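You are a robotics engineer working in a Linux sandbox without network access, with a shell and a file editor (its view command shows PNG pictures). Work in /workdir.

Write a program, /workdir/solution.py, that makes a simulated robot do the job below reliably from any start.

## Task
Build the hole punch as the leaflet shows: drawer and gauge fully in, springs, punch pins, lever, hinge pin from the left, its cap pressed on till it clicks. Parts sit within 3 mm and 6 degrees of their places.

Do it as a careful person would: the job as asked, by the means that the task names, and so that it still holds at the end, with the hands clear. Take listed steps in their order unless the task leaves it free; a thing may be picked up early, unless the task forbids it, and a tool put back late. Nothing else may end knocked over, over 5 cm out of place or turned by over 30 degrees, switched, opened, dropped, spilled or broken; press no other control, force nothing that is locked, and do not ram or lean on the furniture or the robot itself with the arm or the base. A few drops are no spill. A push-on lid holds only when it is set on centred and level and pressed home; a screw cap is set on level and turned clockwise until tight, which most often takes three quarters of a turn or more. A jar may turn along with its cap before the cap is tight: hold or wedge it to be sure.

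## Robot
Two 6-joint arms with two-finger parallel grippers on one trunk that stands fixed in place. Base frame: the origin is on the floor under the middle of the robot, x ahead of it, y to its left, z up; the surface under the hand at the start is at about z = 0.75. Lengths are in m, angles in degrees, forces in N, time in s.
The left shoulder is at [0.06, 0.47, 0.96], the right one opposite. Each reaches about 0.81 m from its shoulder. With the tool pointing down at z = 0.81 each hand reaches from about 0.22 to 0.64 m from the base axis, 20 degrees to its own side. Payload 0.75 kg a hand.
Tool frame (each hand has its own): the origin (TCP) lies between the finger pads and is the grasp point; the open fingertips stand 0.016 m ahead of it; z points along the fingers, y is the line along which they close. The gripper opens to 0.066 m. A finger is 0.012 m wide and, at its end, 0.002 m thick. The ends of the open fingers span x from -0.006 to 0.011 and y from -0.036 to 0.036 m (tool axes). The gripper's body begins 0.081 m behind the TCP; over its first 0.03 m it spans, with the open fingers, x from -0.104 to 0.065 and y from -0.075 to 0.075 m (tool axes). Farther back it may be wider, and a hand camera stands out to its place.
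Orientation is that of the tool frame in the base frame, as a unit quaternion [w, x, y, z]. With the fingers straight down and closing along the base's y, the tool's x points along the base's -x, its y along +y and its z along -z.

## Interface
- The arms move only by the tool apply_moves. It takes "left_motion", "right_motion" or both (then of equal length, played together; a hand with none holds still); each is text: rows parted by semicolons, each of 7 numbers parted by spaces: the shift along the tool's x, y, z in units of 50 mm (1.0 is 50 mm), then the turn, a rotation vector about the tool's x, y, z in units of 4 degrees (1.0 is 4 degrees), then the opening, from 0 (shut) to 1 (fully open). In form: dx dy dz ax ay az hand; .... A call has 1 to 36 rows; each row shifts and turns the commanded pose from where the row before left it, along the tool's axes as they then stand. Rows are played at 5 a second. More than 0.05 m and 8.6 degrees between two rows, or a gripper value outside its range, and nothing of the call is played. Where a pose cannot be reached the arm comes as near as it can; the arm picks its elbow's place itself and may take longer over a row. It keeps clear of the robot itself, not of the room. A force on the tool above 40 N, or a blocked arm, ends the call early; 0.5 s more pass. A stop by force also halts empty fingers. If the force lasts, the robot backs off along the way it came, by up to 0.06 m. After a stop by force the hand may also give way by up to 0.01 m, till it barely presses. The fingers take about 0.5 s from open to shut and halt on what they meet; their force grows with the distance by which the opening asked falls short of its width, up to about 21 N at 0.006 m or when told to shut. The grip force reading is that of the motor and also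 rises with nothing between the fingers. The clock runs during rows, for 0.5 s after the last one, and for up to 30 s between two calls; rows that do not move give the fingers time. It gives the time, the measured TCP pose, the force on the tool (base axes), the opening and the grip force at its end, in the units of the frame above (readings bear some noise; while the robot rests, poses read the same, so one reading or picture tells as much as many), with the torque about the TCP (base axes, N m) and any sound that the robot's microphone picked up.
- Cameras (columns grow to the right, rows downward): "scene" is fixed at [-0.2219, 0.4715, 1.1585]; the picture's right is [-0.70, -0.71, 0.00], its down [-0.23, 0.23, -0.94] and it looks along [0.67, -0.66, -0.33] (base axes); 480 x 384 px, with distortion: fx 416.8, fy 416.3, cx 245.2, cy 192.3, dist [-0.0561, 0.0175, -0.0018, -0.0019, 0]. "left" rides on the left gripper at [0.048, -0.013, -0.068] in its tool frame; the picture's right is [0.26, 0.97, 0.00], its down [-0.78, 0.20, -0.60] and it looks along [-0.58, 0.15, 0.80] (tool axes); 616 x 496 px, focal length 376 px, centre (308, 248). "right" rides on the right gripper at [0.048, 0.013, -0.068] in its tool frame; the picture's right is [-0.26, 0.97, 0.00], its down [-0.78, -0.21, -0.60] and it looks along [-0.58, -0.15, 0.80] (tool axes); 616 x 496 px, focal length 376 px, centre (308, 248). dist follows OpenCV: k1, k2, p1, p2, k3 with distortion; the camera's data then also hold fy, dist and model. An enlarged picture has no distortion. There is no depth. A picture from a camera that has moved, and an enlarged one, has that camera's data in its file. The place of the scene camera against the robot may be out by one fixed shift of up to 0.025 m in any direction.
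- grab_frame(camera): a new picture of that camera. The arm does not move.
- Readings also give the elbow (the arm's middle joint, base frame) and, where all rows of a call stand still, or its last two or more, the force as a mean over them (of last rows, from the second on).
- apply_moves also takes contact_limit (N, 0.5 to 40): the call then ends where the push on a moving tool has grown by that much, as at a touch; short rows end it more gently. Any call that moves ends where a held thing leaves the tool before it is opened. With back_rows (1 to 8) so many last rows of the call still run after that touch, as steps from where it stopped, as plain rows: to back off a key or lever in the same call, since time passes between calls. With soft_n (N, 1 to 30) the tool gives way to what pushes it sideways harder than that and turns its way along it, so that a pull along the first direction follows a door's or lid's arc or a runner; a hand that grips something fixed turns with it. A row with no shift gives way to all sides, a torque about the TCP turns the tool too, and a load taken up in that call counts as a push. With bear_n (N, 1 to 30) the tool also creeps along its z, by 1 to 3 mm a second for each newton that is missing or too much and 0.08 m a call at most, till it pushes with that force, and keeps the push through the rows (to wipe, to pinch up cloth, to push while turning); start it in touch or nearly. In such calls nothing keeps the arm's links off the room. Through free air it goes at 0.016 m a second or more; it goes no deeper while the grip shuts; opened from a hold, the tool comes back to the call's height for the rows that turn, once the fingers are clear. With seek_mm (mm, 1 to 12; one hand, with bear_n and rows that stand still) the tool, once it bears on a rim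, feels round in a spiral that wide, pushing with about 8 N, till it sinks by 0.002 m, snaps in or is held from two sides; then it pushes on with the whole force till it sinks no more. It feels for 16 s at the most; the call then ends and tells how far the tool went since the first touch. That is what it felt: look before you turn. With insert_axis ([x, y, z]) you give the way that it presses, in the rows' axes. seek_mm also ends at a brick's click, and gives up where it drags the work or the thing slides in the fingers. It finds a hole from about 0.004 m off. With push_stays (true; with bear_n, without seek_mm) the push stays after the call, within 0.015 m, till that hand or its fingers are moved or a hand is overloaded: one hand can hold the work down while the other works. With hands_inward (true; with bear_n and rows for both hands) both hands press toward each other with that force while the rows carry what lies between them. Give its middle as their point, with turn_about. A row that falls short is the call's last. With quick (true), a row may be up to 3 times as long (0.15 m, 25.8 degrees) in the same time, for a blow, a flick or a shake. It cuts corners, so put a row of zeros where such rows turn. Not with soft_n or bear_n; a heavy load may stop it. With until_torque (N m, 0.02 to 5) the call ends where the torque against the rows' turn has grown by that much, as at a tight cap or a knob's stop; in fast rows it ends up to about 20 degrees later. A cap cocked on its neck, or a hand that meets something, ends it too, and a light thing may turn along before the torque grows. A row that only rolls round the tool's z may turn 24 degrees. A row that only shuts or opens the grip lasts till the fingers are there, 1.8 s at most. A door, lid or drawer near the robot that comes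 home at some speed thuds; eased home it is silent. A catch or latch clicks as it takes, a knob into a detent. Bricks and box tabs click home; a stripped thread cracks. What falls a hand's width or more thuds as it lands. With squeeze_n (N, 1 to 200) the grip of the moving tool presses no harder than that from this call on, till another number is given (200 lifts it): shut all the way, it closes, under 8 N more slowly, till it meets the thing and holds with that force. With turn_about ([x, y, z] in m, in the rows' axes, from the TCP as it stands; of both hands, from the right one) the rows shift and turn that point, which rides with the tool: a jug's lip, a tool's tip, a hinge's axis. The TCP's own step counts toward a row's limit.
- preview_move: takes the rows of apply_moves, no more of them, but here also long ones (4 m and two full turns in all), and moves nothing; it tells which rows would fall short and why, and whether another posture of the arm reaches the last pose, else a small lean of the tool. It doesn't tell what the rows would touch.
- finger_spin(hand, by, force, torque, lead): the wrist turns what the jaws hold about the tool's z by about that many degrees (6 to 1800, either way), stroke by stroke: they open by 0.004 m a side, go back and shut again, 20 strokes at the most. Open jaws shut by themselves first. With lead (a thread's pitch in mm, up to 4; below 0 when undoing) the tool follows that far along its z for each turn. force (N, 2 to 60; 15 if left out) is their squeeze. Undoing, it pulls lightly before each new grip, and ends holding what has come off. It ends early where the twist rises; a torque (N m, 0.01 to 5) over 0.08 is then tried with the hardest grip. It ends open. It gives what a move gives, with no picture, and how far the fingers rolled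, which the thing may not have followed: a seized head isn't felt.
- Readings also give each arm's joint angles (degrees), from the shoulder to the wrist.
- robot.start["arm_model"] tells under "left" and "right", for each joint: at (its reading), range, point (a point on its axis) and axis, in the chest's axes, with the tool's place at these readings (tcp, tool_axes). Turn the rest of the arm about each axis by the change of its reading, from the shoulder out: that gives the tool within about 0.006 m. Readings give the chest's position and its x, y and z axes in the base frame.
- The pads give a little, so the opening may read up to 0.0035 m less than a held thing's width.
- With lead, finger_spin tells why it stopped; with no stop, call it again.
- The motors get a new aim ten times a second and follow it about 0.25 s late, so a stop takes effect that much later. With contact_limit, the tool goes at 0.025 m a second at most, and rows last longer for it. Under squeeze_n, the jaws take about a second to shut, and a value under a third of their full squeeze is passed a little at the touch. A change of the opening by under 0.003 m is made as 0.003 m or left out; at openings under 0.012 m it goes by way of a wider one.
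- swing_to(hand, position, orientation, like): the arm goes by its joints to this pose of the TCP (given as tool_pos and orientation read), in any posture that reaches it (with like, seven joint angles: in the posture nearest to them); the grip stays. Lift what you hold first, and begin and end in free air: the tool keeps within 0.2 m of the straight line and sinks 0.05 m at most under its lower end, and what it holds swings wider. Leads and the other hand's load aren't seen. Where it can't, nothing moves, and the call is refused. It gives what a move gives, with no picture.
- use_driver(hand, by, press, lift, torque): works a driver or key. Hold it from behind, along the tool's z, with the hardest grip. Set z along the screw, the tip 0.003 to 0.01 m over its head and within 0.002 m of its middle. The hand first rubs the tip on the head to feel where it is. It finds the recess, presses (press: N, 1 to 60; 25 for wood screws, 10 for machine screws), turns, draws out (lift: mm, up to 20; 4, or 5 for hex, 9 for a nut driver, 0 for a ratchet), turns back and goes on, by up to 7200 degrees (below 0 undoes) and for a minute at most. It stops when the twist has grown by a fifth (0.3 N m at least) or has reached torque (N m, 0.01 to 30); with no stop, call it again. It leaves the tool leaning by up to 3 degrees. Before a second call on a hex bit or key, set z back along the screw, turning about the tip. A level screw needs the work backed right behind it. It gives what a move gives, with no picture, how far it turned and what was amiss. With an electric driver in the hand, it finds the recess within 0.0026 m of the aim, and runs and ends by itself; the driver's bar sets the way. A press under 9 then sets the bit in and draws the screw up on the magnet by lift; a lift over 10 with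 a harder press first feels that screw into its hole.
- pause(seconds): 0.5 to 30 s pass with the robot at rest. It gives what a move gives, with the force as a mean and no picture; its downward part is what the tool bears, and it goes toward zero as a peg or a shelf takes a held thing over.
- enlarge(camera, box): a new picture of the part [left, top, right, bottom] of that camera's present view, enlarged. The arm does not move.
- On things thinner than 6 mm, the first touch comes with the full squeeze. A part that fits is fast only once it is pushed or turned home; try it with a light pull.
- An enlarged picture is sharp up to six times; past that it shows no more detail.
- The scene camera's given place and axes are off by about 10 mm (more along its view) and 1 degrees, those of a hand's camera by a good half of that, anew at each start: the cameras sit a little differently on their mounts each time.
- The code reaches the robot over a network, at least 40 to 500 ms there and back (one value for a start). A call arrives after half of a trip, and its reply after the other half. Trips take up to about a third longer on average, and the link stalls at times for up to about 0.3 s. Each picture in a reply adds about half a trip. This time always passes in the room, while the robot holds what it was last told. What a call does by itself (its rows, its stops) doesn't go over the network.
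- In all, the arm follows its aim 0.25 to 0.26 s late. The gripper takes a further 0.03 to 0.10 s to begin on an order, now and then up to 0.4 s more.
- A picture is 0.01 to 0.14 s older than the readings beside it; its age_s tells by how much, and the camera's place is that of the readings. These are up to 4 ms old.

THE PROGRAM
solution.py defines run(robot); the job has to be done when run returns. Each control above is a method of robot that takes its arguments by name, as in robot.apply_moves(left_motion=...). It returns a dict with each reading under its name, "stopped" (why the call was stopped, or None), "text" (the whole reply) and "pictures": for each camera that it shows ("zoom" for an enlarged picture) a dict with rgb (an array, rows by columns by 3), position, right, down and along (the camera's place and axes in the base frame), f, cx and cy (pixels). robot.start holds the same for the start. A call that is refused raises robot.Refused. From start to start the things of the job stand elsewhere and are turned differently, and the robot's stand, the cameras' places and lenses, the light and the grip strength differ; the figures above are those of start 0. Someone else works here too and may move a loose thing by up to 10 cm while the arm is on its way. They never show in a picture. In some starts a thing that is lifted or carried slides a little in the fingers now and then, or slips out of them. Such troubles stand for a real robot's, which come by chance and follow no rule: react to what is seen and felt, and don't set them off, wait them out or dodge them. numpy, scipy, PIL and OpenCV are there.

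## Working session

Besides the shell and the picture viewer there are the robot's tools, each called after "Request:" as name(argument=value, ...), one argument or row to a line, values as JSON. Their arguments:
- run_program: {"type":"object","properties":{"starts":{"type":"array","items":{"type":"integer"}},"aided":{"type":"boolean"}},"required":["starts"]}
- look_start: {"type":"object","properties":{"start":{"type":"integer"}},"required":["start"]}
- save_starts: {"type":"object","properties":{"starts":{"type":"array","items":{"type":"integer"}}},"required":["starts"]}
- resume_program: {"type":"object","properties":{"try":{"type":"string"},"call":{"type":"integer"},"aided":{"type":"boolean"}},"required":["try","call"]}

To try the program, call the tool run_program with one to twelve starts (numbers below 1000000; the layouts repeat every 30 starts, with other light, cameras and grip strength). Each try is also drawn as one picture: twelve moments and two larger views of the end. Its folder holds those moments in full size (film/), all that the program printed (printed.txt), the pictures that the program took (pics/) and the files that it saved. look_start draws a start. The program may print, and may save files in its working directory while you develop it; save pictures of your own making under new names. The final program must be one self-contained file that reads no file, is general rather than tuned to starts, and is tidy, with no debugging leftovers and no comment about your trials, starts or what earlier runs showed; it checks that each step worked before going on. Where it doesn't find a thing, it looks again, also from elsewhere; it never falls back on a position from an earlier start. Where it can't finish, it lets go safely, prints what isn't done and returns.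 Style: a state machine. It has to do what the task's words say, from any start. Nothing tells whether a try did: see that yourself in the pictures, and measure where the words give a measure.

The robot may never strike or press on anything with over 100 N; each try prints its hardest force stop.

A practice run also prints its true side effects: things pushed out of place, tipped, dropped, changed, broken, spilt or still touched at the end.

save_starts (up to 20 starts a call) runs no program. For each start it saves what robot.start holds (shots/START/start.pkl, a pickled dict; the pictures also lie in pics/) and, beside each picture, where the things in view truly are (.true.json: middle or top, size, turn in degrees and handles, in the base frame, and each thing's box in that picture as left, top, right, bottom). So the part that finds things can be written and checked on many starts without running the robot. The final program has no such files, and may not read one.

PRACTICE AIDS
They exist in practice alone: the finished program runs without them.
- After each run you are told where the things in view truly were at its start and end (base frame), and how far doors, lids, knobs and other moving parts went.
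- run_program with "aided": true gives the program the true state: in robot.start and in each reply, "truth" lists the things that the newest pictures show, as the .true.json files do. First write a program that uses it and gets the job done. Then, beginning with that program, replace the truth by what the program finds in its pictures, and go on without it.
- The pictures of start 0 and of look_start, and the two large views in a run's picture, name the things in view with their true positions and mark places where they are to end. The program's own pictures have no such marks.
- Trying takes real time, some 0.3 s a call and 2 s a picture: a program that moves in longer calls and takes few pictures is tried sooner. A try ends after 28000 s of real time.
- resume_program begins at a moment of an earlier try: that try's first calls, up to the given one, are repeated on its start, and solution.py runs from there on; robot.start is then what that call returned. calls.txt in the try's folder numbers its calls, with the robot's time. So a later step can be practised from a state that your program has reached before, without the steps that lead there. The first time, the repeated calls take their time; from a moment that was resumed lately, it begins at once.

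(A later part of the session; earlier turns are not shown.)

```bash
cd /workdir; ls; ls runs | tail -15; wc -l src/*.py; cat runs/046_start2416/out.txt | head -150
```

```text
an10.py
an11.py
an12.py
an13.py
an14.py
an15.py
an16.py
an2.py
an3.py
an4.py
an5.py
an6.py
an7.py
an8.py
an9.py
ba0.py
base.pkl
cams0.pkl
cams6.pkl
dev.py
e1.py
e10.py
e11.py
e12.py
e13.py
e14.py
e15.py
e16.py
e17.py
e18.py
e19.py
e2.py
e20.py
e21.py
e22.py
e23.py
e24.py
e25.py
e26.py
e3.py
e4.py
e5.py
e6.py
e7.py
e8.py
e9.py
ed.py
f1.py
f10.py
f2.py
f3.py
f4.py
f5.py
f6.py
f7.py
f8.py
f9.py
fit1.pkl
fit2.pkl
fit3.pkl
fit4.pkl
g1.py
h1.py
h10.py
h1a.txt
h1b.txt
h2.py
h3.py
h3a.txt
h3b.txt
h4.py
h5.py
h6.py
h7.py
h8.py
h9.py
k1.py
k1a.txt
k2.py
k3.py
lever.pkl
lib0.py
lib1.py
lint.py
looks.py
mk.sh
mont.py
o.sh
p1.py
p2.py
p3.py
p4.py
p4a.txt
p4a2.txt
p4b.txt
p5.py
p5a.txt
p6.py
p7.py
p8.py
p8a.txt
p8b.txt
p9.py
pics
pm.py
pm2.py
q1.py
r1.py
r2.py
r3.py
r4.py
r5.py
r6.py
refit.py
res.sh
runs
s1.py
s2.py
s3.py
shots
show.py
solution.py
src
src_036
src_038
src_039
src_040
src_042
src_043
src_045
src_old
start0
t1.py
t2.py
t_a.py
t_job.py
t_survey.py
tab.py
tab.txt
tab2.py
v1.py
v2.py
v3.py
v4.py
v5.py
v6.py
v7.py
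views.py
x1.py
x2.py
x3.py
x4.py
z_debug.py
043_start2039
044_start2015
045_start2021
046_start2100
046_start2131
046_start2162
046_start2194
046_start2226
046_start2257
046_start2288
046_start2320
046_start2352
046_start2384
046_start2416
046_start2447
   121 src/a_geometry.py
   153 src/b_shape.py
   244 src/c_models.py
   267 src/d_vision.py
    68 src/e_kinematics.py
    99 src/f_belief.py
   171 src/g_arm.py
   235 src/h_scene.py
   183 src/i_routes.py
   192 src/j_finder.py
   136 src/k_plans.py
   420 src/l_handling.py
   232 src/m_job.py
  2521 total
[0] ==== S01 survey None None cpu 0 t None
[7] PICTEXT taken
[11] fingers right True [ 0.37 -0.81 -0.25  0.47  0.47  0.66]
[12] board right True
[14] L1 right z1.0 board:0.92/378(2.6,0.6d) base:0.75/122(1.0,0.1d)
[16] L2 right z1.0 board:0.89/490(2.1,0.8d) base:0.79/135(0.5,0.1d)
[18] L3 right z1.0 board:0.88/481(0.4,0.1d) base:0.62/13!(0.0,0.0d)
[20] L4 right z1.0 board:0.89/490(0.6,0.3d) base:0.81/350(0.2,0.2d)
[22] L5 right z1.0 board:0.74/490(1.0,0.2d) base:0.68/248(0.2,0.1d)
[22] find hinge pin [  58.96 -209.64   12.12] [ -0.02  -1.35 -88.88] merit 1.224850990600884 cpu 3
[22] find drawer [   5.59 -268.12    0.61] [   0.1     0.63 -134.85] merit 1.9495345376767017 cpu 15
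[22] find cap [ 114.89 -269.87   12.08] [-0.04 -0.38 90.07] merit 0.6653111605892021 cpu 16
[22] find right pin [ 112.25 -174.66   34.16] [-0.52  0.59 -0.23] merit 1.1687971657301823 cpu 17
[22] find left pin [102.21 -70.    34.5 ] [-0.49  0.52 -0.17] merit 1.8681766872931855 cpu 18
[30] fingers left True [-4.78 -4.24  3.03  0.56 -0.42  0.38]
[31] board left True
[33] L6 left z1.0 board:0.80/451(2.1,0.1d) base:0.71/231(0.2,0.1d)
[35] L7 left z1.0 board:0.87/305(0.7,0.3d) base:0.66/100(0.4,0.0d)
[37] L8 left z1.0 board:0.77/490(1.1,0.8d) base:0.77/329(0.5,0.2d)
[39] L9 left z1.0 board:0.83/296(0.8,0.3d) base:0.94/7!(0.0,0.0d)
[41] L10 left z1.0 board:0.58/303(1.0,0.5d)
[41] find lever [ 98.93 275.42  17.95] [-0.78  0.3  -0.08] merit 1.5553157055168976 cpu 22
[41] find gauge [-82.21 307.17  -0.53] [ -0.42   0.59 -89.92] merit 1.866550119994539 cpu 31
[41] find right spring [130.59 193.51   0.32] [-0.03  0.66 -0.4 ] merit 1.4330660941053583 cpu 32
[41] find left spring [104.86  83.4    0.09] [ 0.12 -0.02 -0.05] merit 0.7182918284091265 cpu 33
[42] ==== S02 choose None None cpu 34 t 111.8
[42] ==== S03 relay drawer None cpu 34 t 111.8
[42] stopover drawer ('[  11.61 -204.02    1.37] [ -0.86   0.23 150.  ]', 'right', 0)
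[44] L11 right z1.0 board:0.87/454(1.5,0.2d) base:0.65/26(0.2,0.0d) drawer:0.84/321(0.5,0.9d)
[45] L12 right z1.0 board:0.88/454(0.1,0.0d) base:0.58/26(0.1,0.0d) drawer:0.85/324(0.0,0.1d)
[45] prefers drawer True
[45] PRINT Trouble in relay: the drawer lies the other way round
[45] ==== S04 recover drawer ('right', 0) cpu 39 t 120.3
[48] L13 left z1.0 board:0.97/409(0.5,0.4d) base:0.81/397(0.2,0.1d)
[49] ==== S05 choose drawer ('right', 0) cpu 39 t 136.3
[49] ==== S06 pick drawer ('right', 12) cpu 39 t 136.3
[51] L14 right z1.0 board:0.86/471(0.8,0.2d) base:0.54/20(0.2,0.0d) drawer:0.90/213(0.3,0.2d)
[52] L15 right z1.0 board:0.86/486(0.1,0.0d) base:0.90/9!(0.0,0.0d) drawer:0.89/221(0.1,0.1d)
[52] prefers drawer False
[54] L16 right z1.0 board:0.84/490(0.1,0.0d) base:0.83/8!(0.0,0.0d) drawer:0.90/271(0.2,0.2d)
[60] L17 right z1.0 board:0.84/274(0.6,0.0d) drawer:0.86/320(1.0,0.6d)
[60] picked drawer right 12 gap 29.8 slip [ 0.24 -0.09  0.97  0.48 -0.22  0.13]
[60] ==== S07 insert drawer ('right', 12) cpu 40 t 155.1
[62] L18 right z1.0 board:0.88/404(0.4,0.1d) base:0.63/267(0.1,0.0d)
[63] watch left True [-228.53  -35.95  132.74]
[64] L19 left z1.0 board:0.83/486(1.5,0.3d) base:0.82/404(0.3,0.1d)
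[66] L20 left z1.0 board:0.81/404(0.2,0.0d) base:0.80/405(0.1,0.1d) drawer:0.67/174(4.0,9.0d)
[67] L21 left z4.5 board:0.88/313(0.1,0.0d) base:0.66/345(0.2,0.0d) drawer:0.61/362(0.5,0.7d)
[68] L22 right z1.0 board:0.75/114(0.8,0.1d) base:0.68/345(0.3,0.0d) drawer:0.81/321(0.3,0.6d)
[69] L23 right z2.0 base:0.63/448(0.2,0.0d) drawer:0.73/329(0.4,0.1d)
[69] prefers drawer False
[69]    F r look short 127.8 aside [  3.1 -13.8] rot [ 0.7 -9.4  0.1] F [2.7 2.5 6.8] base [0.44 0.23] 0.0
[69] REFUSED apply_moves row 1 steps farther than a row can; nothing moved
[70] PRINT Trouble in insert: the robot stopped: refused: row 1 steps farther than a row can; nothing moved
[70] ==== S08 recover drawer ('right', 12) cpu 43 t 172.1
[76] L24 left z1.0 board:0.98/405(0.8,0.4d) base:0.81/381(0.2,0.1d)
[77] ==== S09 set_down drawer ('right', 12) cpu 43 t 198.4
[79] L25 right z1.0 board:0.89/143(0.6,0.1d) base:0.80/144(0.3,0.1d) drawer:0.82/321(0.1,0.0d)
[80] L26 right z1.0 board:0.88/136(0.0,0.0d) base:0.81/136(0.1,0.0d) drawer:0.84/331(0.1,0.0d)
[83] ==== S10 choose drawer ('right', 12) cpu 44 t 212.1
[83] ==== S11 pick drawer ('right', 12) cpu 44 t 212.1
[85] L27 right z1.0 board:0.89/325(0.5,0.0d) base:0.75/424(0.3,0.1d) drawer:0.81/216(1.7,0.1d)
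[86] L28 right z1.0 board:0.88/331(0.0,0.0d) base:0.76/397(0.0,0.0d) drawer:0.81/220(0.0,0.0d)
[86] prefers drawer False
[88] L29 right z1.0 board:0.85/331(0.2,0.1d) base:0.76/358(0.1,0.0d) drawer:0.81/271(0.2,0.2d)
[94] L30 right z1.0 board:0.79/211(0.3,0.1d) base:0.73/227(0.1,0.0d) drawer:0.88/316(0.5,0.6d)
[94] picked drawer right 12 gap 29.8 slip [-0.02 -0.12 -0.85  0.31 -0.53  0.14]
[94] ==== S12 insert drawer ('right', 12) cpu 45 t 229.8
[96] L31 right z1.0 board:0.89/408(0.3,0.1d) base:0.67/276(0.3,0.0d)
[97] watch left True [-225.32  -34.85  129.58]
[98] L32 left z1.0 board:0.82/484(0.4,0.1d) base:0.81/399(0.3,0.1d)
[100] L33 left z1.0 board:0.80/411(0.2,0.0d) base:0.82/401(0.1,0.0d) drawer:0.67/178(3.7,9.0d)
[101] L34 left z4.5 board:0.86/334(0.2,0.0d) base:0.69/317(0.2,0.0d) drawer:0.65/355(0.2,0.9d)
[102] L35 right z1.0 board:0.76/117(0.3,0.1d) base:0.70/346(0.1,0.1d) drawer:0.81/308(0.3,0.4d)
[103] L36 right z2.0 board:0.45/7!(0.0,0.0d) base:0.59/390(0.2,0.0d) drawer:0.71/319(0.3,0.2d)
[103] prefers drawer False
[103]    F r look short 131.2 aside [  2.2 -13.5] rot [-0.3 -9.6 -0.1] F [-3.9 -3.7  4. ] base [0.36 0.41] 0.0
[104]    F r slide 125.0 short 128.2 aside [ 4.5 -4.9] rot [0.1 0.2 0.2] F [ 0.3 -1.8  8.8]
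[105] L37 left z4.6 board:0.85/183(0.1,0.0d) base:0.64/379(0.2,0.0d) drawer:0.64/334(2.7,9.1d)
[106] L38 right z1.9 board:0.62/11!(0.0,0.0d) base:0.61/315(0.6,0.2d) drawer:0.69/332(0.8,1.0d)
[106] prefers drawer False
[106]    F r look short 128.2 aside [  4.8 -13.8] rot [ 0.6 -9.2  0.6] F [ 0.3 -1.8  8.8] base [0.24 0.23] -0.1
[107]    F r slide 125.0 short 126.2 aside [ 6.  -5.7] rot [ 0.3 -0.1  0.3] F [5.2 2.6 9.5]
[108] L39 left z4.6 board:0.85/166(0.1,0.0d) base:0.63/377(0.4,0.2d) drawer:0.63/307(3.4,9.0d)
[109] L40 right z1.8 board:0.51/12!(0.0,0.0d) base:0.53/303(0.5,0.3d) drawer:0.69/336(0.9,0.8d)
[109] prefers drawer False
[109]    F r look short 127.7 aside [  5.  -13.9] rot [ 0.1 -9.2  0.8] F [5.2 2.6 9.5] base [-0.07  0.34] 0.0
[110]    F r slide 125.0 short 126.0 aside [ 6.  -5.4] rot [ 0.5 -0.   0.6] F [-3.6 -6.7  9.3]
[111] L41 left z4.6 board:0.81/102(0.0,0.0d) base:0.63/377(0.2,0.1d) drawer:0.63/263(2.9,9.1d)
[112] L42 right z1.7 board:0.58/12!(0.0,0.0d) base:0.48/252(0.9,0.2d) drawer:0.72/328(0.4,0.6d)
[112] prefers drawer False
[112]    F r look short 127.1 aside [  5.3 -13.8] rot [-0.3 -9.2  0.7] F [-3.6 -6.7  9.3] base [-0.05  0.51] 0.1
[112] PRINT Trouble in insert: the drawer does not come into line
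[112] ==== S13 recover drawer ('right', 12) cpu 56 t 266.2
[118] L43 left z1.0 board:0.98/405(0.5,0.3d) base:0.80/381(0.7,0.1d)
[119] ==== S14 choose drawer ('right', 12) cpu 57 t 295.1
[119] ==== S15 insert drawer ('right', 12) cpu 57 t 295.1
[121] L44 right z1.0 board:0.93/252(0.5,0.1d) base:0.52/199(0.4,0.1d)
[122] watch left True [-244.56  -20.84  197.92]
[123] L45 left z1.0 board:0.82/432(0.5,0.1d) base:0.77/475(0.1,0.1d)
[125] L46 left z1.0 board:0.83/306(0.1,0.0d) base:0.80/285(0.1,0.0d) drawer:0.61/155(3.3,8.2d)
[126] L47 left z4.8 board:0.87/34(0.0,0.0d) base:0.75/308(0.1,0.0d) drawer:0.55/190(1.2,0.5d)
[127] L48 right z1.0 board:0.93/62(0.4,0.1d) base:0.57/159(0.4,0.1d) drawer:0.85/377(0.8,0.9d)
[128] L49 right z1.6 board:0.64/15!(0.0,0.0d) base:0.54/247(0.2,0.1d) drawer:0.75/363(0.1,0.1d)
[128] prefers drawer False
[128]    F r look short 127.8 aside [ -0.7 -14. ] rot [ 0.1 -9.1 -0. ] F [6.3 9.  6.5] base [0.56 0.7 ] 0.2
[128] REFUSED apply_moves row 1 steps farther than a row can; nothing moved
[129] PRINT Trouble in insert: the robot stopped: refused: row 1 steps farther than a row can; nothing moved
[129] ==== S16 recover drawer ('right', 12) cpu 63 t 318.0
[135] L50 left z1.0 board:0.98/401(0.1,0.2d) base:0.81/392(0.2,0.1d)
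[136] ==== S17 set_down drawer ('right', 12) cpu 64 t 344.5
[138] L51 right z1.0 board:0.99/70(0.6,0.1d) drawer:0.84/375(0.0,0.1d)
[139] L52 right z1.0 board:0.99/70(0.1,0.0d) drawer:0.84/378(0.0,0.0d)
[142] ==== S18 choose drawer ('right', 12) cpu 65 t 359.7
[142] ==== S19 pick drawer ('right', 20) cpu 65 t 359.7
[144] L53 right z1.0 board:0.86/297(0.4,0.1d) base:0.74/440(0.2,0.1d) drawer:0.84/195(1.1,0.4d)
[145] L54 right z1.0 board:0.86/305(0.0,0.0d) base:0.75/452(0.1,0.0d) drawer:0.84/201(0.0,0.1d)
[145] prefers drawer False
[147] L55 right z1.0 board:0.83/319(0.3,0.1d) base:0.75/406(0.1,0.0d) drawer:0.90/256(0.1,0.4d)
[155] L56 right z1.0 board:0.78/203(0.3,0.1d) base:0.71/258(0.2,0.1d) drawer:0.90/298(0.4,0.4d)
[155] picked drawer right 20 gap 29.8 slip [-0.07 -0.08 -0.88  0.39 -0.05  0.05]
[155] ==== S20 insert drawer ('right', 20) cpu 66 t 383.3
[157] L57 right z1.0 board:0.89/379(0.3,0.1d) base:0.65/243(0.2,0.0d)
[158] watch left True [-226.28  -36.31  129.  ]
[159] L58 left z1.0 board:0.83/473(0.5,0.1d) base:0.82/386(0.2,0.1d)
[161] L59 left z1.0 board:0.80/403(0.1,0.0d) base:0.80/386(0.1,0.0d) drawer:0.67/169(3.7,8.9d)
[162] L60 left z4.5 board:0.86/355(0.1,0.0d) base:0.71/306(0.1,0.0d) drawer:0.61/366(0.6,0.7d)
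[163] L61 right z1.0 board:0.88/125(0.6,0.1d) base:0.70/361(0.1,0.1d) drawer:0.83/307(0.3,0.2d)
[164] L62 right z2.0 base:0.61/433(0.2,0.1d) drawer:0.75/331(0.4,0.1d)
[164] prefers drawer False
[164]    F r look short 131.0 aside [  3.1 -13.7] rot [ 0.4 -9.6 -0.2] F [-2.2 -2.   2.6] base [0.52 0.86] 0.2
[165]    F r slide 125.0 short 126.0 aside [ 6.3 -5.9] rot [ 0.6 -0.4  0.5] F [ 0.  -1.3  4.7]
[166] L63 left z4.7 board:0.86/226(0.1,0.0d) base:0.63/378(0.3,0.0d) drawer:0.64/354(2.9,9.1d)
[167] L64 right z1.9 base:0.63/405(0.4,0.1d) drawer:0.70/331(0.2,0.2d)
[167] prefers drawer False
[167]    F r look short 127.1 aside [  5.2 -14. ] rot [ 0.9 -9.5  0.7] F [ 0.  -1.3  4.7] base [0.39 0.73] 0.2
[168]    F r slide 125.0 short 125.5 aside [ 5.6 -5.9] rot [ 0.5 -0.3  0.3] F [-6.  -9.2  6.9]
[169] L65 left z4.6 board:0.84/196(0.0,0.0d) base:0.65/384(0.3,0.0d) drawer:0.65/328(3.2,9.9d)
[170] L66 right z1.8 board:0.58/8!(0.0,0.0d) base:0.62/338(0.3,0.1d) drawer:0.73/315(0.6,0.8d)
[170] prefers drawer False
[170]    F r look short 127.1 aside [  4.8 -14.2] rot [ 0.  -9.9 -0.2] F [-6.  -9.2  6.9] base [0.23 0.87] 0.3
[171]    F r slide 125.0 short 125.9 aside [ 5.5 -5.9] rot [ 0.7 -0.3  0.5] F [3.6 2.2 9.6]
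[172] L67 left z4.6 board:0.86/162(0.0,0.0d) base:0.66/387(0.1,0.1d) drawer:0.65/297(3.0,9.0d)
[173] L68 right z1.7 board:0.51/10!(0.0,0.0d) base:0.57/273(0.4,0.2d) drawer:0.67/326(0.9,0.6d)
[173] prefers drawer False
[173]    F r look short 126.7 aside [  5.2 -13.8] rot [ 0.3 -9.4  1.1] F [3.6 2.2 9.6] base [0.2  0.87] 0.1
[173] PRINT Trouble in insert: the drawer does not come into line
[173] ==== S21 recover drawer ('right', 20) cpu 74 t 419.0
[179] L69 left z1.0 board:0.98/395(0.2,0.2d) base:0.80/383(0.6,0.1d)
[180] ==== S22 choose drawer ('right', 20) cpu 75 t 447.6
```

```bash
cd /workdir; cat src/h_scene.py; cat src/l_handling.py
```

```text
# ---------------------------------------------------------------- the things on the board, and looking at them

def other(hand):
    return HANDS[hand == "left"]


def lying_doubt(place, shift_mm, yaw_deg, lift_mm=0.3, tip_deg=0.4):
    """Covariance of the pose of a thing that rests on something level."""
    return spread([shift_mm, shift_mm, lift_mm], [tip_deg, tip_deg, yaw_deg], pose(rotation=place[:3, :3].T))


class Scene:
    """The things whose places are known, the room they take, and the pictures that keep them up to date."""
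    MODEL_ERROR, SIZE_ERROR = spread(0.12, 0.12), 0.25 * MM

    def __init__(self, robot):
        self.robot, self.belief = robot, Belief()
        self.mover = Mover(robot, self.belief)
        self.arms = self.mover.arms
        self.shapes, self.lost_at = {None: BOARD}, collections.defaultdict(list)
        self.lenses = {hand: View(robot.start["pictures"][hand]) for hand in HANDS}
        stand = inverse(pose([0.37, -0.04, 0.762]))
        self.belief.put("stand", None, stand, spread([70, 100, 6], [0.3, 0.3, 4], inverse(stand)))
        for hand, arm in self.arms.items():
            self.belief.put_arm(hand, arm.shoulder, arm.joints, arm.mount)

    def enter(self, name, shape, place, covariance):
        self.shapes[name] = shape
        self.belief.put(name, None, place, covariance)

    def forget(self, name):
        if name in self.shapes:
            self.lost_at[name].append(apply(self.belief.world(name), self.shapes.pop(name).middle))

    def swap(self, a, b):
        """Lets two parts that are alike change names."""
        for table in (self.belief.local, self.belief.parent, self.belief.slot):
            table[a], table[b] = table[b], table[a]

    def held_by(self, hand):
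        return next((name for name in self.shapes if name and self.belief.parent[name] == hand), None)

    def hand_shape(self, hand, gap=None):
        return make_fingers(round((self.arms[hand].gap if gap is None else gap) / MM), True)

    def free_hands(self):
        return [hand for hand in HANDS if not self.held_by(hand)]

    def showing(self, name):
        """Some points on a part where it is not inside another thing."""
        points = apply(self.belief.world(name), self.shapes[name].feelers)
        outside = np.all([shape.distance(apply(inverse(place), points)) > 0.5 * MM for shape, place in self.things([None, name])], 0)
        if self.belief.parent[name] == "base":
            local = apply(inverse(self.belief.world("base")), points)
            outside &= np.abs(local[:, 1]) > 0.057 if SEATS[name].push else True
        points = points[outside] if outside.any() else points
        return points[::len(points) // 60 + 1]

    def faces(self, hand, points):
        """Whether a hand's camera has the points in its picture, and near enough."""
        local = apply(inverse(self.belief.world(f"{hand} camera")), points.mean(0))
        return 0.03 < local[2] < 0.4 and self.lenses[hand].within(self.lenses[hand].project(local))

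    def things(self, but=()):
        return [(shape, self.belief.world(name)) for name, shape in self.shapes.items() if name not in but]

    def furniture(self):
        """The leaflet's stand, the table and the platform that the robot stands on."""
        return [(LEAFLET, np.eye(4)), (TABLE, np.eye(4)), (PLATFORM, self.belief.world("stand"))]

    def picture(self, hand, points=None, margin=0.012):
        """A picture from a hand's camera; enlarged on the points, if there are any."""
        camera, arm = f"{hand} camera", self.arms[hand]
        if points is None:
            picture = self.mover.listen(self.robot.grab_frame(camera=hand))["pictures"][hand]
        else:
            picture = self.mover.listen(self.robot.enlarge(camera=hand, box=self._box(hand, points, margin)))["pictures"]["zoom"]
        arm.read_camera(picture)
        self.belief.read_joints(hand, arm.joints)
        view = View(picture, self.belief.world(camera))
        view.hand, view.wide = hand, points is None
        return view

    def _box(self, hand, points, margin):
        lens = self.lenses[hand]
        local = apply(inverse(self.belief.world(f"{hand} camera")), np.atleast_2d(points))
        pixels, full = lens.project(local), lens.size
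        need = np.ptp(pixels, axis=0) + 2 * margin * lens.f / max(local[:, 2].min(), 0.05)
        size = full * np.clip((need / full).max(), 1 / 5, 0.98)
        corner = np.clip((pixels.min(0) + pixels.max(0) - size) / 2, 0, full - size)
        return [int(round(number)) for number in np.r_[corner, corner + size]]

    def shows(self, hand, cameras, points):
        """How well each camera pose shows each point, past the open fingers."""
        view = self.lenses[hand]
        view.camera, view.hands = self.belief.local[f"{hand} camera"], [(make_fingers(66), np.eye(4), 0)]
        free = cv2.erode(1 - Evidence.cover(view), np.ones((41, 41), np.uint8), borderValue=0)
        local = np.einsum("kni,kij->knj", points - cameras[:, None, :3, 3], cameras[:, :3, :3])
        column, row = np.moveaxis(np.clip(view.project(local), 0, view.size - 1).astype(int), -1, 0)
        return free[row, column] * np.clip((0.5 - np.linalg.norm(local, axis=2)) / 0.2, 0, 1)

    def stage(self, view):
        """Gives a new view the present poses of its camera and of the hands."""
        view.camera = self.belief.world(f"{view.hand} camera")
        view.hands = []
        for hand in HANDS:
            gap = self.arms[hand].gap + 0.002 * (self.held_by(hand) is not None)
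            view.hands.append((make_fingers(round(gap / MM, 1), hand != view.hand), self.belief.world(hand), 0.7 * MM))

    def screen(self, view, but):
        solids = self.things(but) + [(PLATFORM, self.belief.world("stand"))]
        view.screens = view.hands + [(shape, place, 0.0) for shape, place in solids]

    def _surprise(self, view, name):
        """Which pose may be much farther off than thought, by how much, and where to start looking for it."""
        place = self.belief.world(name)
        if name is None:
            return view.hand, spread(4, 1.2), []
        if self.belief.parent[name] in HANDS:
            pinch = inverse(self.belief.local[name]) @ pose(Grip.PINCH)
            step = 8 * DEG if view.wide else np.clip(0.005 / np.linalg.norm(SEATS[name].tip - pinch[:3, 3]), 2 * DEG, 8 * DEG)
            swings = [place @ pinch @ pose(rotation=turn(Y * k * step)) @ inverse(pinch) for k in (1, -1, 2, -2, 3, -3, 4, -4)]
            return name, spread([3, 0.4, 3], [0.7, 8, 0.7], pinch), swings
        if self.belief.parent[name] == "base":
            middle = pose(apply(inverse(place), self.showing(name).mean(0)))
            return name, spread(3.5, 6, middle), [moved(place, 0.006 * way) for way in (X, -X, Y, -Y, Z)]
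        shifts = [moved(place, 0.008 * np.array([np.cos(angle), np.sin(angle), 0])) for angle in np.arange(6) * 60 * DEG]
        return name, lying_doubt(place, 5, 5, *((0.01, 0.01) if name == "base" else (1.5, 4))), shifts

    def _model_error(self, view, name):
        """A part's size is known too roughly to tell its distance well."""
        if name not in SEATS:
            return self.MODEL_ERROR
        shape = self.shapes[name]
        sight = np.r_[apply(inverse(self.belief.world(name)), view.camera[:3, 3]) - shape.middle, 0, 0, 0]
        return self.MODEL_ERROR + np.outer(sight, sight) * (self.SIZE_ERROR / min(2 * shape.radius, 0.04)) ** 2

    def measure(self, view, name):
        """Fits a thing in a new view and, if enough of its edges are there, takes that into the belief."""
        belief, camera = self.belief, f"{view.hand} camera"
        self.stage(view)
        self.screen(view, [name])
        sights, guess = [(view, self.shapes[name])], belief.world(name)
        error = self._model_error(view, name)
        prior = belief.doubt(name, camera) + error
        fit = fit_shape(sights, guess, prior)
        if fit.support < 0.8 and fit.count > 25 and (name or view.wide):
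            link, looser, starts = self._surprise(view, name)
            belief.loosen(link, looser)
            wide_prior = belief.doubt(name, camera) + error
            rival = fit_shape(sights, guess, wide_prior)
            for start in starts if max(fit.support, rival.support) < 0.62 and fit.count > 80 else []:
                rival = max(rival, fit_shape(sights, guess, wide_prior, start, wide_prior / 4), key=lambda it: it.support * (it.count > 60))
            if rival.support > max(fit.support + 0.07 + 12 / fit.count, 0.5) and rival.count > 0.7 * fit.count:
                fit, prior = rival, wide_prior
            else:
                belief.loosen(link, -looser)
        fit.taken = fit.support > 0.4 and fit.count > 15
        if fit.taken:
            belief.correct(name, camera, fit.pose, fit.covariance, prior)
            self.stage(view)
        return fit

    def prefers(self, views, name, places, doubt):
        """Takes one of some other poses for a part if the views together speak clearly for it."""
        for view in views:
            self.screen(view, [name])
        sights, parent = [(view, self.shapes[name]) for view in views], self.belief.parent[name]
        old = fit_shape(sights, self.belief.world(name), spread(1.5, 2, pose(self.shapes[name].middle)))
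        new = max((fit_shape(sights, place, doubt) for place in places), key=lambda fit: fit.support * (fit.count > 0.6 * old.count))
        if new.support < max(old.support + 0.05, 0.43):
            return False
        self.belief.put(name, parent, inverse(self.belief.world(parent)) @ new.pose, new.covariance + spread(0.7, 1.5))
        return True

    def look(self, hand, names=(), points=None, margin=0.012):
        """Takes a picture and measures the board, the punch's base and the named things in it."""
        view = self.picture(hand, points, margin)
        view.fits = {name: self.measure(view, name) for name in dict.fromkeys((None, "base", *names)) if name in self.shapes}
        return view

    def find_board(self, hand):
        """Searches a picture for the board with the base on it."""
        view, camera = self.picture(hand), f"{hand} camera"
        self.stage(view)
        view.screens = view.hands
        shape = Shape().add(BOARD).add(BASE).finish(1.0)
        core = Shape().box((-75, 75), (-85, 85), (0, 1)).add(BASE).finish(1.0)
        prior = self.belief.doubt(None, camera) + self.MODEL_ERROR
        region = [(-span, span) for span in np.minimum(2.5 * np.sqrt(np.diag(prior)[:2]), 0.2)]
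        starts = search([Evidence(view, [], 4)], core, turned_round([np.eye(4)], range(-15, 16, 5)), region, 4 * MM)
        fits = [fit_shape([(view, core)], np.eye(4), prior, start, spread(6, 3)) for start in starts]
        fit = max(fits, key=lambda fit: fit.support * min(fit.count, 300))
        fit = fit_shape([(view, shape)], np.eye(4), prior, fit.pose, fit.covariance * 9)
        if fit.support < 0.35 or fit.count < 100:
            return False
        self.belief.correct(None, camera, fit.pose, fit.covariance, prior)
        if "base" not in self.shapes:
            self.enter("base", BASE, np.eye(4), lying_doubt(np.eye(4), 1.5, 1.0, 0.1, 0.05))
        return True

    def find_fingers(self, hand):
        """Finds how the camera sits on its hand, from the fingers at several openings."""
        sights = []
        for opening in (0.02, 0.04, FULL_GAP):
            self.mover.set_opening(hand, opening)
            sights.append((self.picture(hand), make_fingers(round(self.arms[hand].gap / MM, 1))))
        camera = f"{hand} camera"
        for view, _ in sights:
            view.camera = self.belief.world(camera)
        guess, prior = self.belief.world(hand), self.belief.doubt(hand, camera) + spread(0.1, 0.1)
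        fit = fit_fingers(sights, guess, prior)
        if fit.support > 0.5:
            self.belief.correct(hand, camera, fit.pose, fit.covariance, prior)
        return fit.support > 0.5

    def clearance(self, hand, tool, gap=None, load=None, but=(), within=0.03):
        """Least distance of a hand, and of a load given as shape and pose in the tool, from everything else."""
        bodies = [(self.hand_shape(hand, gap), tool)] + ([(load[0], tool @ load[1])] if load else [])
        things = self.things((*but, self.held_by(hand) or "")) + self.furniture()
        gaps = [shape.gap_to(body, inverse(place) @ where, within) for shape, place in things for body, where in bodies]
        return min(gaps)

    def arm_clearance(self, hand, joints, other_joints=None):
        """Least distance from the other arm, were this one to stand at these joint angles."""
        other_joints = self.arms[other(hand)].joints if other_joints is None else other_joints
        limbs = []
        for name, angles in ((hand, joints), (other(hand), other_joints)):
            elbow, wrist, tool = chain(angles)
            limbs.append(apply(self.arms[name].shoulder, np.vstack([np.linspace(elbow, wrist, 7), apply(tool, [[0, 0, -0.15]])])))
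        links = np.linalg.norm(limbs[0][:, None] - limbs[1], axis=2).min() - 0.11
        relative = inverse(self.belief.tool_at(hand, joints)) @ self.belief.tool_at(other(hand), other_joints)
        return min(links, self.hand_shape(hand).gap_to(self.hand_shape(other(hand)), relative, 0.05))


# ---------------------------------------------------------------- taking parts and putting them down

def checked(reason):
    if reason:
        raise Trouble(f"the robot stopped: {reason}")


class Handler:
    """Looks at single parts, takes them and lets them go."""

    def __init__(self, scene, router):
        self.scene, self.belief, self.mover, self.router = scene, scene.belief, scene.mover, router
        self.plans = {}

    def inspect(self, hand, name, wide=True):
        """Looks at a part, whole and enlarged. Gives the enlarged view."""
        if wide:
            self.scene.look(hand, [name])
        view = self.scene.look(hand, [name], self.scene.showing(name))
        view.clear = view.fits[name].taken and view.fits[name].support > 0.47
        return view

    def examine(self, name):
        """Measures a part on the base, from better viewpoints if need be. Gives whether it was seen."""
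        belief, seat, points = self.belief, SEATS[name], self.scene.showing(name)
        way, middle = belief.world("base")[:3, :3] @ seat.way, points.mean(0)
        hands = sorted(self.scene.free_hands(), key=lambda hand: np.linalg.norm(belief.world(hand)[:3, 3] - middle))
        belief.loosen(name, spread(1.5, 3, pose(apply(inverse(belief.world(name)), middle))))
        views = [self.inspect(hand, name) for hand in hands if self.scene.faces(hand, points)]
        for hand in hands:
            along, sights = way @ belief.world(name)[:3, :3], [middle - view.camera[:3, 3] for view in views if view.clear]
            if len(sights) >= (1 if seat.push else 2) and along @ belief.doubt(name, "base")[:3, :3] @ along < (0.45 * MM) ** 2:
                break
< truncated lines 269-366 >
...s = np.array([X, np.cross(self.seat.way, X)])

    def held(self):
        """The part's pose in the tool's frame."""
        return inverse(self.plan.place_spin @ self.plan.hold)

    def tool(self, short, offset=(0, 0)):
        """The tool's pose that has the part so far short of its seat."""
        return self.belief.world("base") @ moved(self.seat.short(short), np.dot(offset, self.sideways)) @ inverse(self.held())

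    def error(self):
        """How far the tool has the part short of its seat, and how far to the side of its way."""
        part = inverse(self.belief.world("base")) @ self.belief.world(self.hand) @ self.held()
        away = apply(part, self.point) - apply(self.seat.pose, self.point)
        return -away @ self.seat.way, self.sideways @ away

    def may_have_nudged(self, shift_mm):
        self.belief.loosen("base", lying_doubt(self.belief.world("base"), shift_mm, 0.75 * shift_mm, 0.01, 0.01))

    def slide_to(self, short, pace=0.1, free=False):
        checked(self.mover.glide(self.hand, self.tool(short), pace, free=free))
        self.may_have_nudged(0.7)

    def back_out(self, short):
        """Draws straight back to that distance, if the hand is on the way in."""
        along, aside = self.error()
        if along < short and np.linalg.norm(aside) < 0.03:
            way = self.belief.world("base")[:3, :3] @ self.seat.way
            self.mover.glide(self.hand, moved(self.belief.world(self.hand), way * (along - short)), 0.2, free=False)


class Fitting(Guide):
    """Leads a held part into its seat while the other hand's camera watches."""

    def __init__(self, handler, name):
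        super().__init__(handler, name, handler.plans[name], SEATS[name].tip)
        self.start = self.seat.mouths[0] + STAND_OFF
        self.watcher, self.base, self.guided = None, None, False
        self.stray = np.zeros(2)

    def held(self):
        return self.belief.local[self.name] @ inverse(self.plan.place_spin)

    def threshold(self):
        """The point of the part that is at the first opening, or its tip as long as that is outside."""
        return self.point - self.seat.way @ self.seat.pose[:3, :3] * max(0, self.seat.mouths[0] - self.error()[0])

    def focus(self, place, point, length=0.02):
        """Some points of the part round one point of it, were the part at that place."""
        points = self.scene.shapes[self.name].feelers
        points = points[np.abs((points - point) @ self.seat.pose[:3, :3].T @ self.seat.way) < length]
        points = points[np.abs(points - point)[:, 0] < 0.03]
        return apply(place, points[::len(points) // 30 + 1])

    def look(self, wide=False):
        """Measures part and base with the watching camera and the own one."""
        if self.handler.has_dropped(self.hand):
            raise Trouble(f"the {self.name} has left the fingers")
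        scene, views, before = self.scene, [], self.belief.local[self.name]
        for hand in filter(None, (self.watcher, self.hand)):
            blind = hand == self.hand and self.seat.kind is HINGE_PIN
            if wide or blind:
                views.append(scene.look(hand, [self.name]))
            if not blind:
                views.append(scene.look(hand, [self.name], self.focus(self.belief.world(self.name), self.threshold()), 0.024))
        shift, angle = size_of(difference(before @ pose(self.point), self.belief.local[self.name] @ pose(self.point)))
        if shift > 2.5 or angle > 6 or any(view.fits[self.name].count > 40 and not view.fits[self.name].taken for view in views):
            self.reconcile(views, self.belief.world(self.hand) @ before)
        for name in ("base", self.name):
            fits = [view.fits[name] for view in views if view.fits[name].count > 60]
            if fits and not any(fit.taken for fit in fits):
                raise Trouble(f"the {name} is not as it should be")
        if self.base is not None and size_of(difference(self.base, self.belief.world("base")))[0] > 7:
            raise Trouble(f"the {self.name} pushes the base along")
        self.note_guided()

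    def reconcile(self, views, expected):
        """One camera can misjudge the part, above all its distance, so that the other misses it. Both together tell."""
        place = self.belief.world(self.name)
        sight = unit(place[:3, 3] - views[-1].camera[:3, 3])
        places = [expected] + [moved(place, sight * distance * MM) for distance in (-5, -2.5, 0, 2.5, 5)]
        self.scene.prefers(views, self.name, places, spread(1.5, 3, inverse(self.belief.local[self.name]) @ pose(Grip.PINCH)))

    def note_guided(self):
        """Where the part runs through its opening, it is in line."""
        if not self.guided or self.error()[0] > self.seat.mouths[0] - 0.002:
            return
        point, place, base = self.threshold(), self.belief.world(self.name), self.belief.world("base")
        away = apply(inverse(base) @ place, point) - apply(self.seat.pose, point)
        if np.linalg.norm(self.sideways @ away) > 0.0035:
            raise Trouble(f"the {self.name} has missed its opening")
        errors = spread(0.4 + 50 * np.abs(self.seat.way), 50, pose(point, (inverse(place) @ base)[:3, :3]))
        self.belief.assume(self.name, "base", moved(place, -base[:3, :3] @ (self.sideways @ away @ self.sideways)), errors)

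    def check_base(self, hand):
        fit = self.scene.look(hand).fits["base"]
        if fit.count > 60 and not fit.taken:
            raise Trouble("the base is not where it was")

    def approach(self):
        """Brings the part over the base, posts the watching camera and lowers the part before its seat."""
        router, watcher = self.handler.router, other(self.hand)
        height = max(0.02, 0.09 - apply(self.seat.short(self.start), self.point)[2])
        router.travel(self.hand, router.above(self.hand, self.tool(self.start), height))
        self.check_base(self.hand)
        base, before = self.belief.world("base"), self.seat.mouths[0] + 0.004
        poses = [self.tool(short) for short in (before, self.start, self.seat.let_go)]
        points = np.vstack([self.focus(base @ moved(self.seat.short(before), 0.004 * side), self.point, 0.01)
                            for side in (*self.sideways, *-self.sideways)])[::3]
        sight = points.mean(0) - (poses[0] @ self.belief.local[f"{self.hand} camera"])[:3, 3]
        if router.watch(watcher, points, base[:3, :3] @ self.seat.way, poses, [self.name], sight):
            self.watcher = watcher
            self.check_base(watcher)
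        router.travel(self.hand, self.tool(self.start))
        self.belief.loosen(self.name, spread([0.5, 0.1, 0.5], [0.2, 1.5, 0.2], inverse(self.belief.local[self.name]) @ pose(Grip.PINCH)))
        self.look(wide=True)
        self.base = self.belief.world("base")

    def line_up(self, short):
        for stage in np.arange(self.error()[0] - 0.018, short + 0.015, -0.025):
            self.slide_to(stage)
            self.look()
        for _ in range(3):
            self.slide_to(short, free=short > self.seat.mouths[0])
            self.look()
            along, aside = self.error()
            if np.linalg.norm(aside) < 1.8 * MM and abs(along - short) < 2.5 * MM:
                return
        if np.linalg.norm(aside) > 6 * MM or abs(along - short) > 6 * MM:
            raise Trouble(f"the {self.name} does not come into line")

    def peck(self, back, goal, offset):
        """Draws back to one distance from the seat and goes straight on to another."""
        shorts = [*np.linspace(self.error()[0], back, 3)[1:], back, *np.linspace(back, goal, int(abs(back - goal) / 0.0016) + 2)[1:]]
        path = self.belief.joints_for(self.hand, np.array([self.tool(short, offset) for short in shorts]))
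        checked(self.mover.play({self.hand: self.arm.sliding_aims(path)[0]}))

    def run_up(self, back, near, spot):
        """Friction makes a stroke stray. Strokes that end just before the opening show by how much."""
        for _ in range(4):
            self.peck(back, near, spot - self.stray)
            short, aside = self.error()
            self.stray += 0.6 * np.clip(aside - spot, -4 * MM, 4 * MM)
            if np.linalg.norm(aside - spot) < 0.8 * MM or short < near - 0.004:
                return

    def go_on(self, goal):
        """Carries a stroke on, with the joints still leaning on their friction."""
        short, aside = self.error()
        shorts = [*np.linspace(short, goal, 5), goal, goal, goal]
        path = self.belief.joints_for(self.hand, np.array([self.tool(short, aside) for short in shorts]))
        checked(self.mover.play({self.hand: self.arm.aim + path[1:] - path[0]}))
        self.may_have_nudged(0.3)

    def pass_mouth(self, mouth):
        """Tries a hole, in a widening spiral, until the part is seen to have gone in."""
        back = min([mouth + 0.006] + [earlier - 0.003 for earlier in self.seat.mouths if earlier > mouth])
        goal = max(mouth - 0.0045, self.seat.let_go)
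        inside = (mouth + goal) / 2
        for count in range(14):
            spot = 0.65 * MM * np.sqrt(count) * np.array([np.cos(2.4 * count), np.sin(2.4 * count)])
            if self.error()[0] > back + 0.003 or (count and not self.guided):
                self.line_up(back)
            if self.guided:
                self.peck(min(back, self.error()[0] + 0.003 * (count > 0)), goal, spot)
                self.may_have_nudged(0.3)
            else:
                self.run_up(back, mouth + 0.002, spot)
                self.go_on(goal)
            if inside - 0.0005 < self.error()[0] < mouth - 0.001:
                self.go_on(self.error()[0] - 0.003)
            self.look()
            if self.error()[0] < inside:
                self.guided = self.seat.push is not None
                self.note_guided()
                return
        raise Trouble(f"the {self.name} does not go in")

    def feel_rim(self):
        """A touch beside a shallow opening tells how deep the part hangs in the fingers."""
        mouth, belief = self.seat.mouths[0], self.belief
        closing = self.sideways @ (inverse(belief.world("base")) @ belief.world(self.hand))[:3, 1]
        inward = -np.sign(closing @ self.sideways @ self.seat.pose[:3, 3]) or 1
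        self.line_up(mouth + 0.008)
        self.run_up(mouth + 0.007, mouth + 0.003, 0.004 * inward * closing)
        self.go_on(mouth - 0.0035)
        self.look()
        short, aside = self.error()
        if np.linalg.norm(aside) > 0.0023:
            place = belief.world(self.name)
            sight = np.r_[unit(apply(inverse(place), belief.world(f"{self.hand} camera")[:3, 3]) - self.point), 0, 0, 0]
            belief.loosen(self.name, np.outer(sight, sight) * (2 * MM) ** 2)
            belief.assume(self.name, "base", moved(place, self.seat.way * (short - mouth)), spread([50, 50, 0.25], 50))
        self.line_up(mouth + 0.005)

    def lead_in(self):
        """Takes the part through each opening on its way, and on to where it can be let go."""
        if self.seat.kind is SPRING:
            self.feel_rim()
        for mouth in self.seat.mouths:
            self.pass_mouth(mouth)
        for beyond in (0, 0.001, 0.002):
            if self.error()[0] > self.seat.let_go + 0.0012:
                self.slide_to(self.seat.let_go - beyond)
                self.look()
        if self.error()[0] > self.seat.let_go + 0.004:
            raise Trouble(f"the {self.name} sticks")

    def withdraw(self):
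        if self.scene.held_by(self.hand) == self.name and not self.handler.has_dropped(self.hand):
            self.back_out(self.start)


class Pushing(Guide):
    """Pushes a part along its way with the shut fingertips."""

    def __init__(self, handler, name, plan):
        super().__init__(handler, name, plan, plan.grip.point)
        self.force, self.drift = 0.0, np.zeros(2)

    def come_behind(self):
        start = self.seat.misfit(self.belief.local[self.name], self.point)[0] + STAND_OFF
        self.handler.router.travel(self.hand, self.tool(start), 0.0)
        self.look()
        checked(self.mover.settle(self.hand, self.tool(start - 0.006), 1.5, Grip.NAIL))

    def look(self):
        fit = self.scene.look(self.hand).fits["base"]
        if fit.count > 60 and not fit.taken:
            raise Trouble("the base is not where it was")

    def note_part(self):
        """The part has gone along with the fingertips."""
        spin = pose(rotation=self.seat.spin_of(self.belief.local[self.name]))
        place = self.seat.short(max(self.error()[0], 0)) @ spin
        self.belief.put(self.name, "base", place, spread(0.3 + 1.2 * np.abs(self.seat.way), 0.5, pose(rotation=place[:3, :3].T)))

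    def push_home(self, beyond):
        """Pushes in stages, as long as the base stays put, and leans on at the end as if to go beyond."""
        self.come_behind()
        base = self.belief.world("base")
        for short in (*np.arange(self.error()[0] - 0.035, 0.008, -0.03), -beyond):
            self.slide_to(short, 0.15)
            self.note_part()
            self.look()
            if size_of(difference(base, self.belief.world("base")))[0] > 6:
                break
        self.note_part()

    def aims_toward(self, force):
        """Aims that keep the fingertips in line and raise their push to so many newtons."""
        short, aside = self.error()
        self.drift = np.clip(self.drift + 0.6 * (aside - np.clip(aside, -MM, MM)), -6 * MM, 6 * MM) * (force > 0)
        tool = self.tool(short, -self.drift)
        joints = self.belief.joints_for(self.hand, tool)
        way = tool[:3, :3].T @ self.belief.world("base")[:3, :3] @ self.seat.way
        lead = (lever_of(pose(-Grip.NAIL)) @ joint_twists(joints))[:3].T @ way / STIFFNESS
        goal = self.arm.resting_aim(joints) + lead * force
        rows = 3 + int(abs(force - self.force) / 3)
        self.force = force
        return np.vstack([np.linspace(self.arm.aim, goal, rows + 1)[1:], goal, goal, goal, goal - lead * min(force, 1.5)])

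    def feel_give(self):
        """Under load the hand is not where the motors have it; its camera tells where it is."""
        self.belief.loosen(self.hand, spread(1.2, 0.4))
        self.may_have_nudged(0.5)
        self.look()

    def withdraw(self):
        self.back_out(self.error()[0] + STAND_OFF)


def squeeze(mover, sides):
    """Lets two hands push toward each other, harder step by step, up to a click or the full force. False if one slid off."""
    def push(force):
        checked(mover.play({side.hand: side.aims_toward(force) for side in sides}))

    try:
        for force in np.arange(2, 25, 2):
            push(force)
            for side in [] if mover.clicked else sides:
                side.feel_give()
            if mover.clicked or min(np.linalg.norm(side.arm.force) for side in sides) > 32:
                break
            if any(np.linalg.norm(side.error()[1]) > 0.005 for side in sides):
                return False
    finally:
        push(0)
    return True
```

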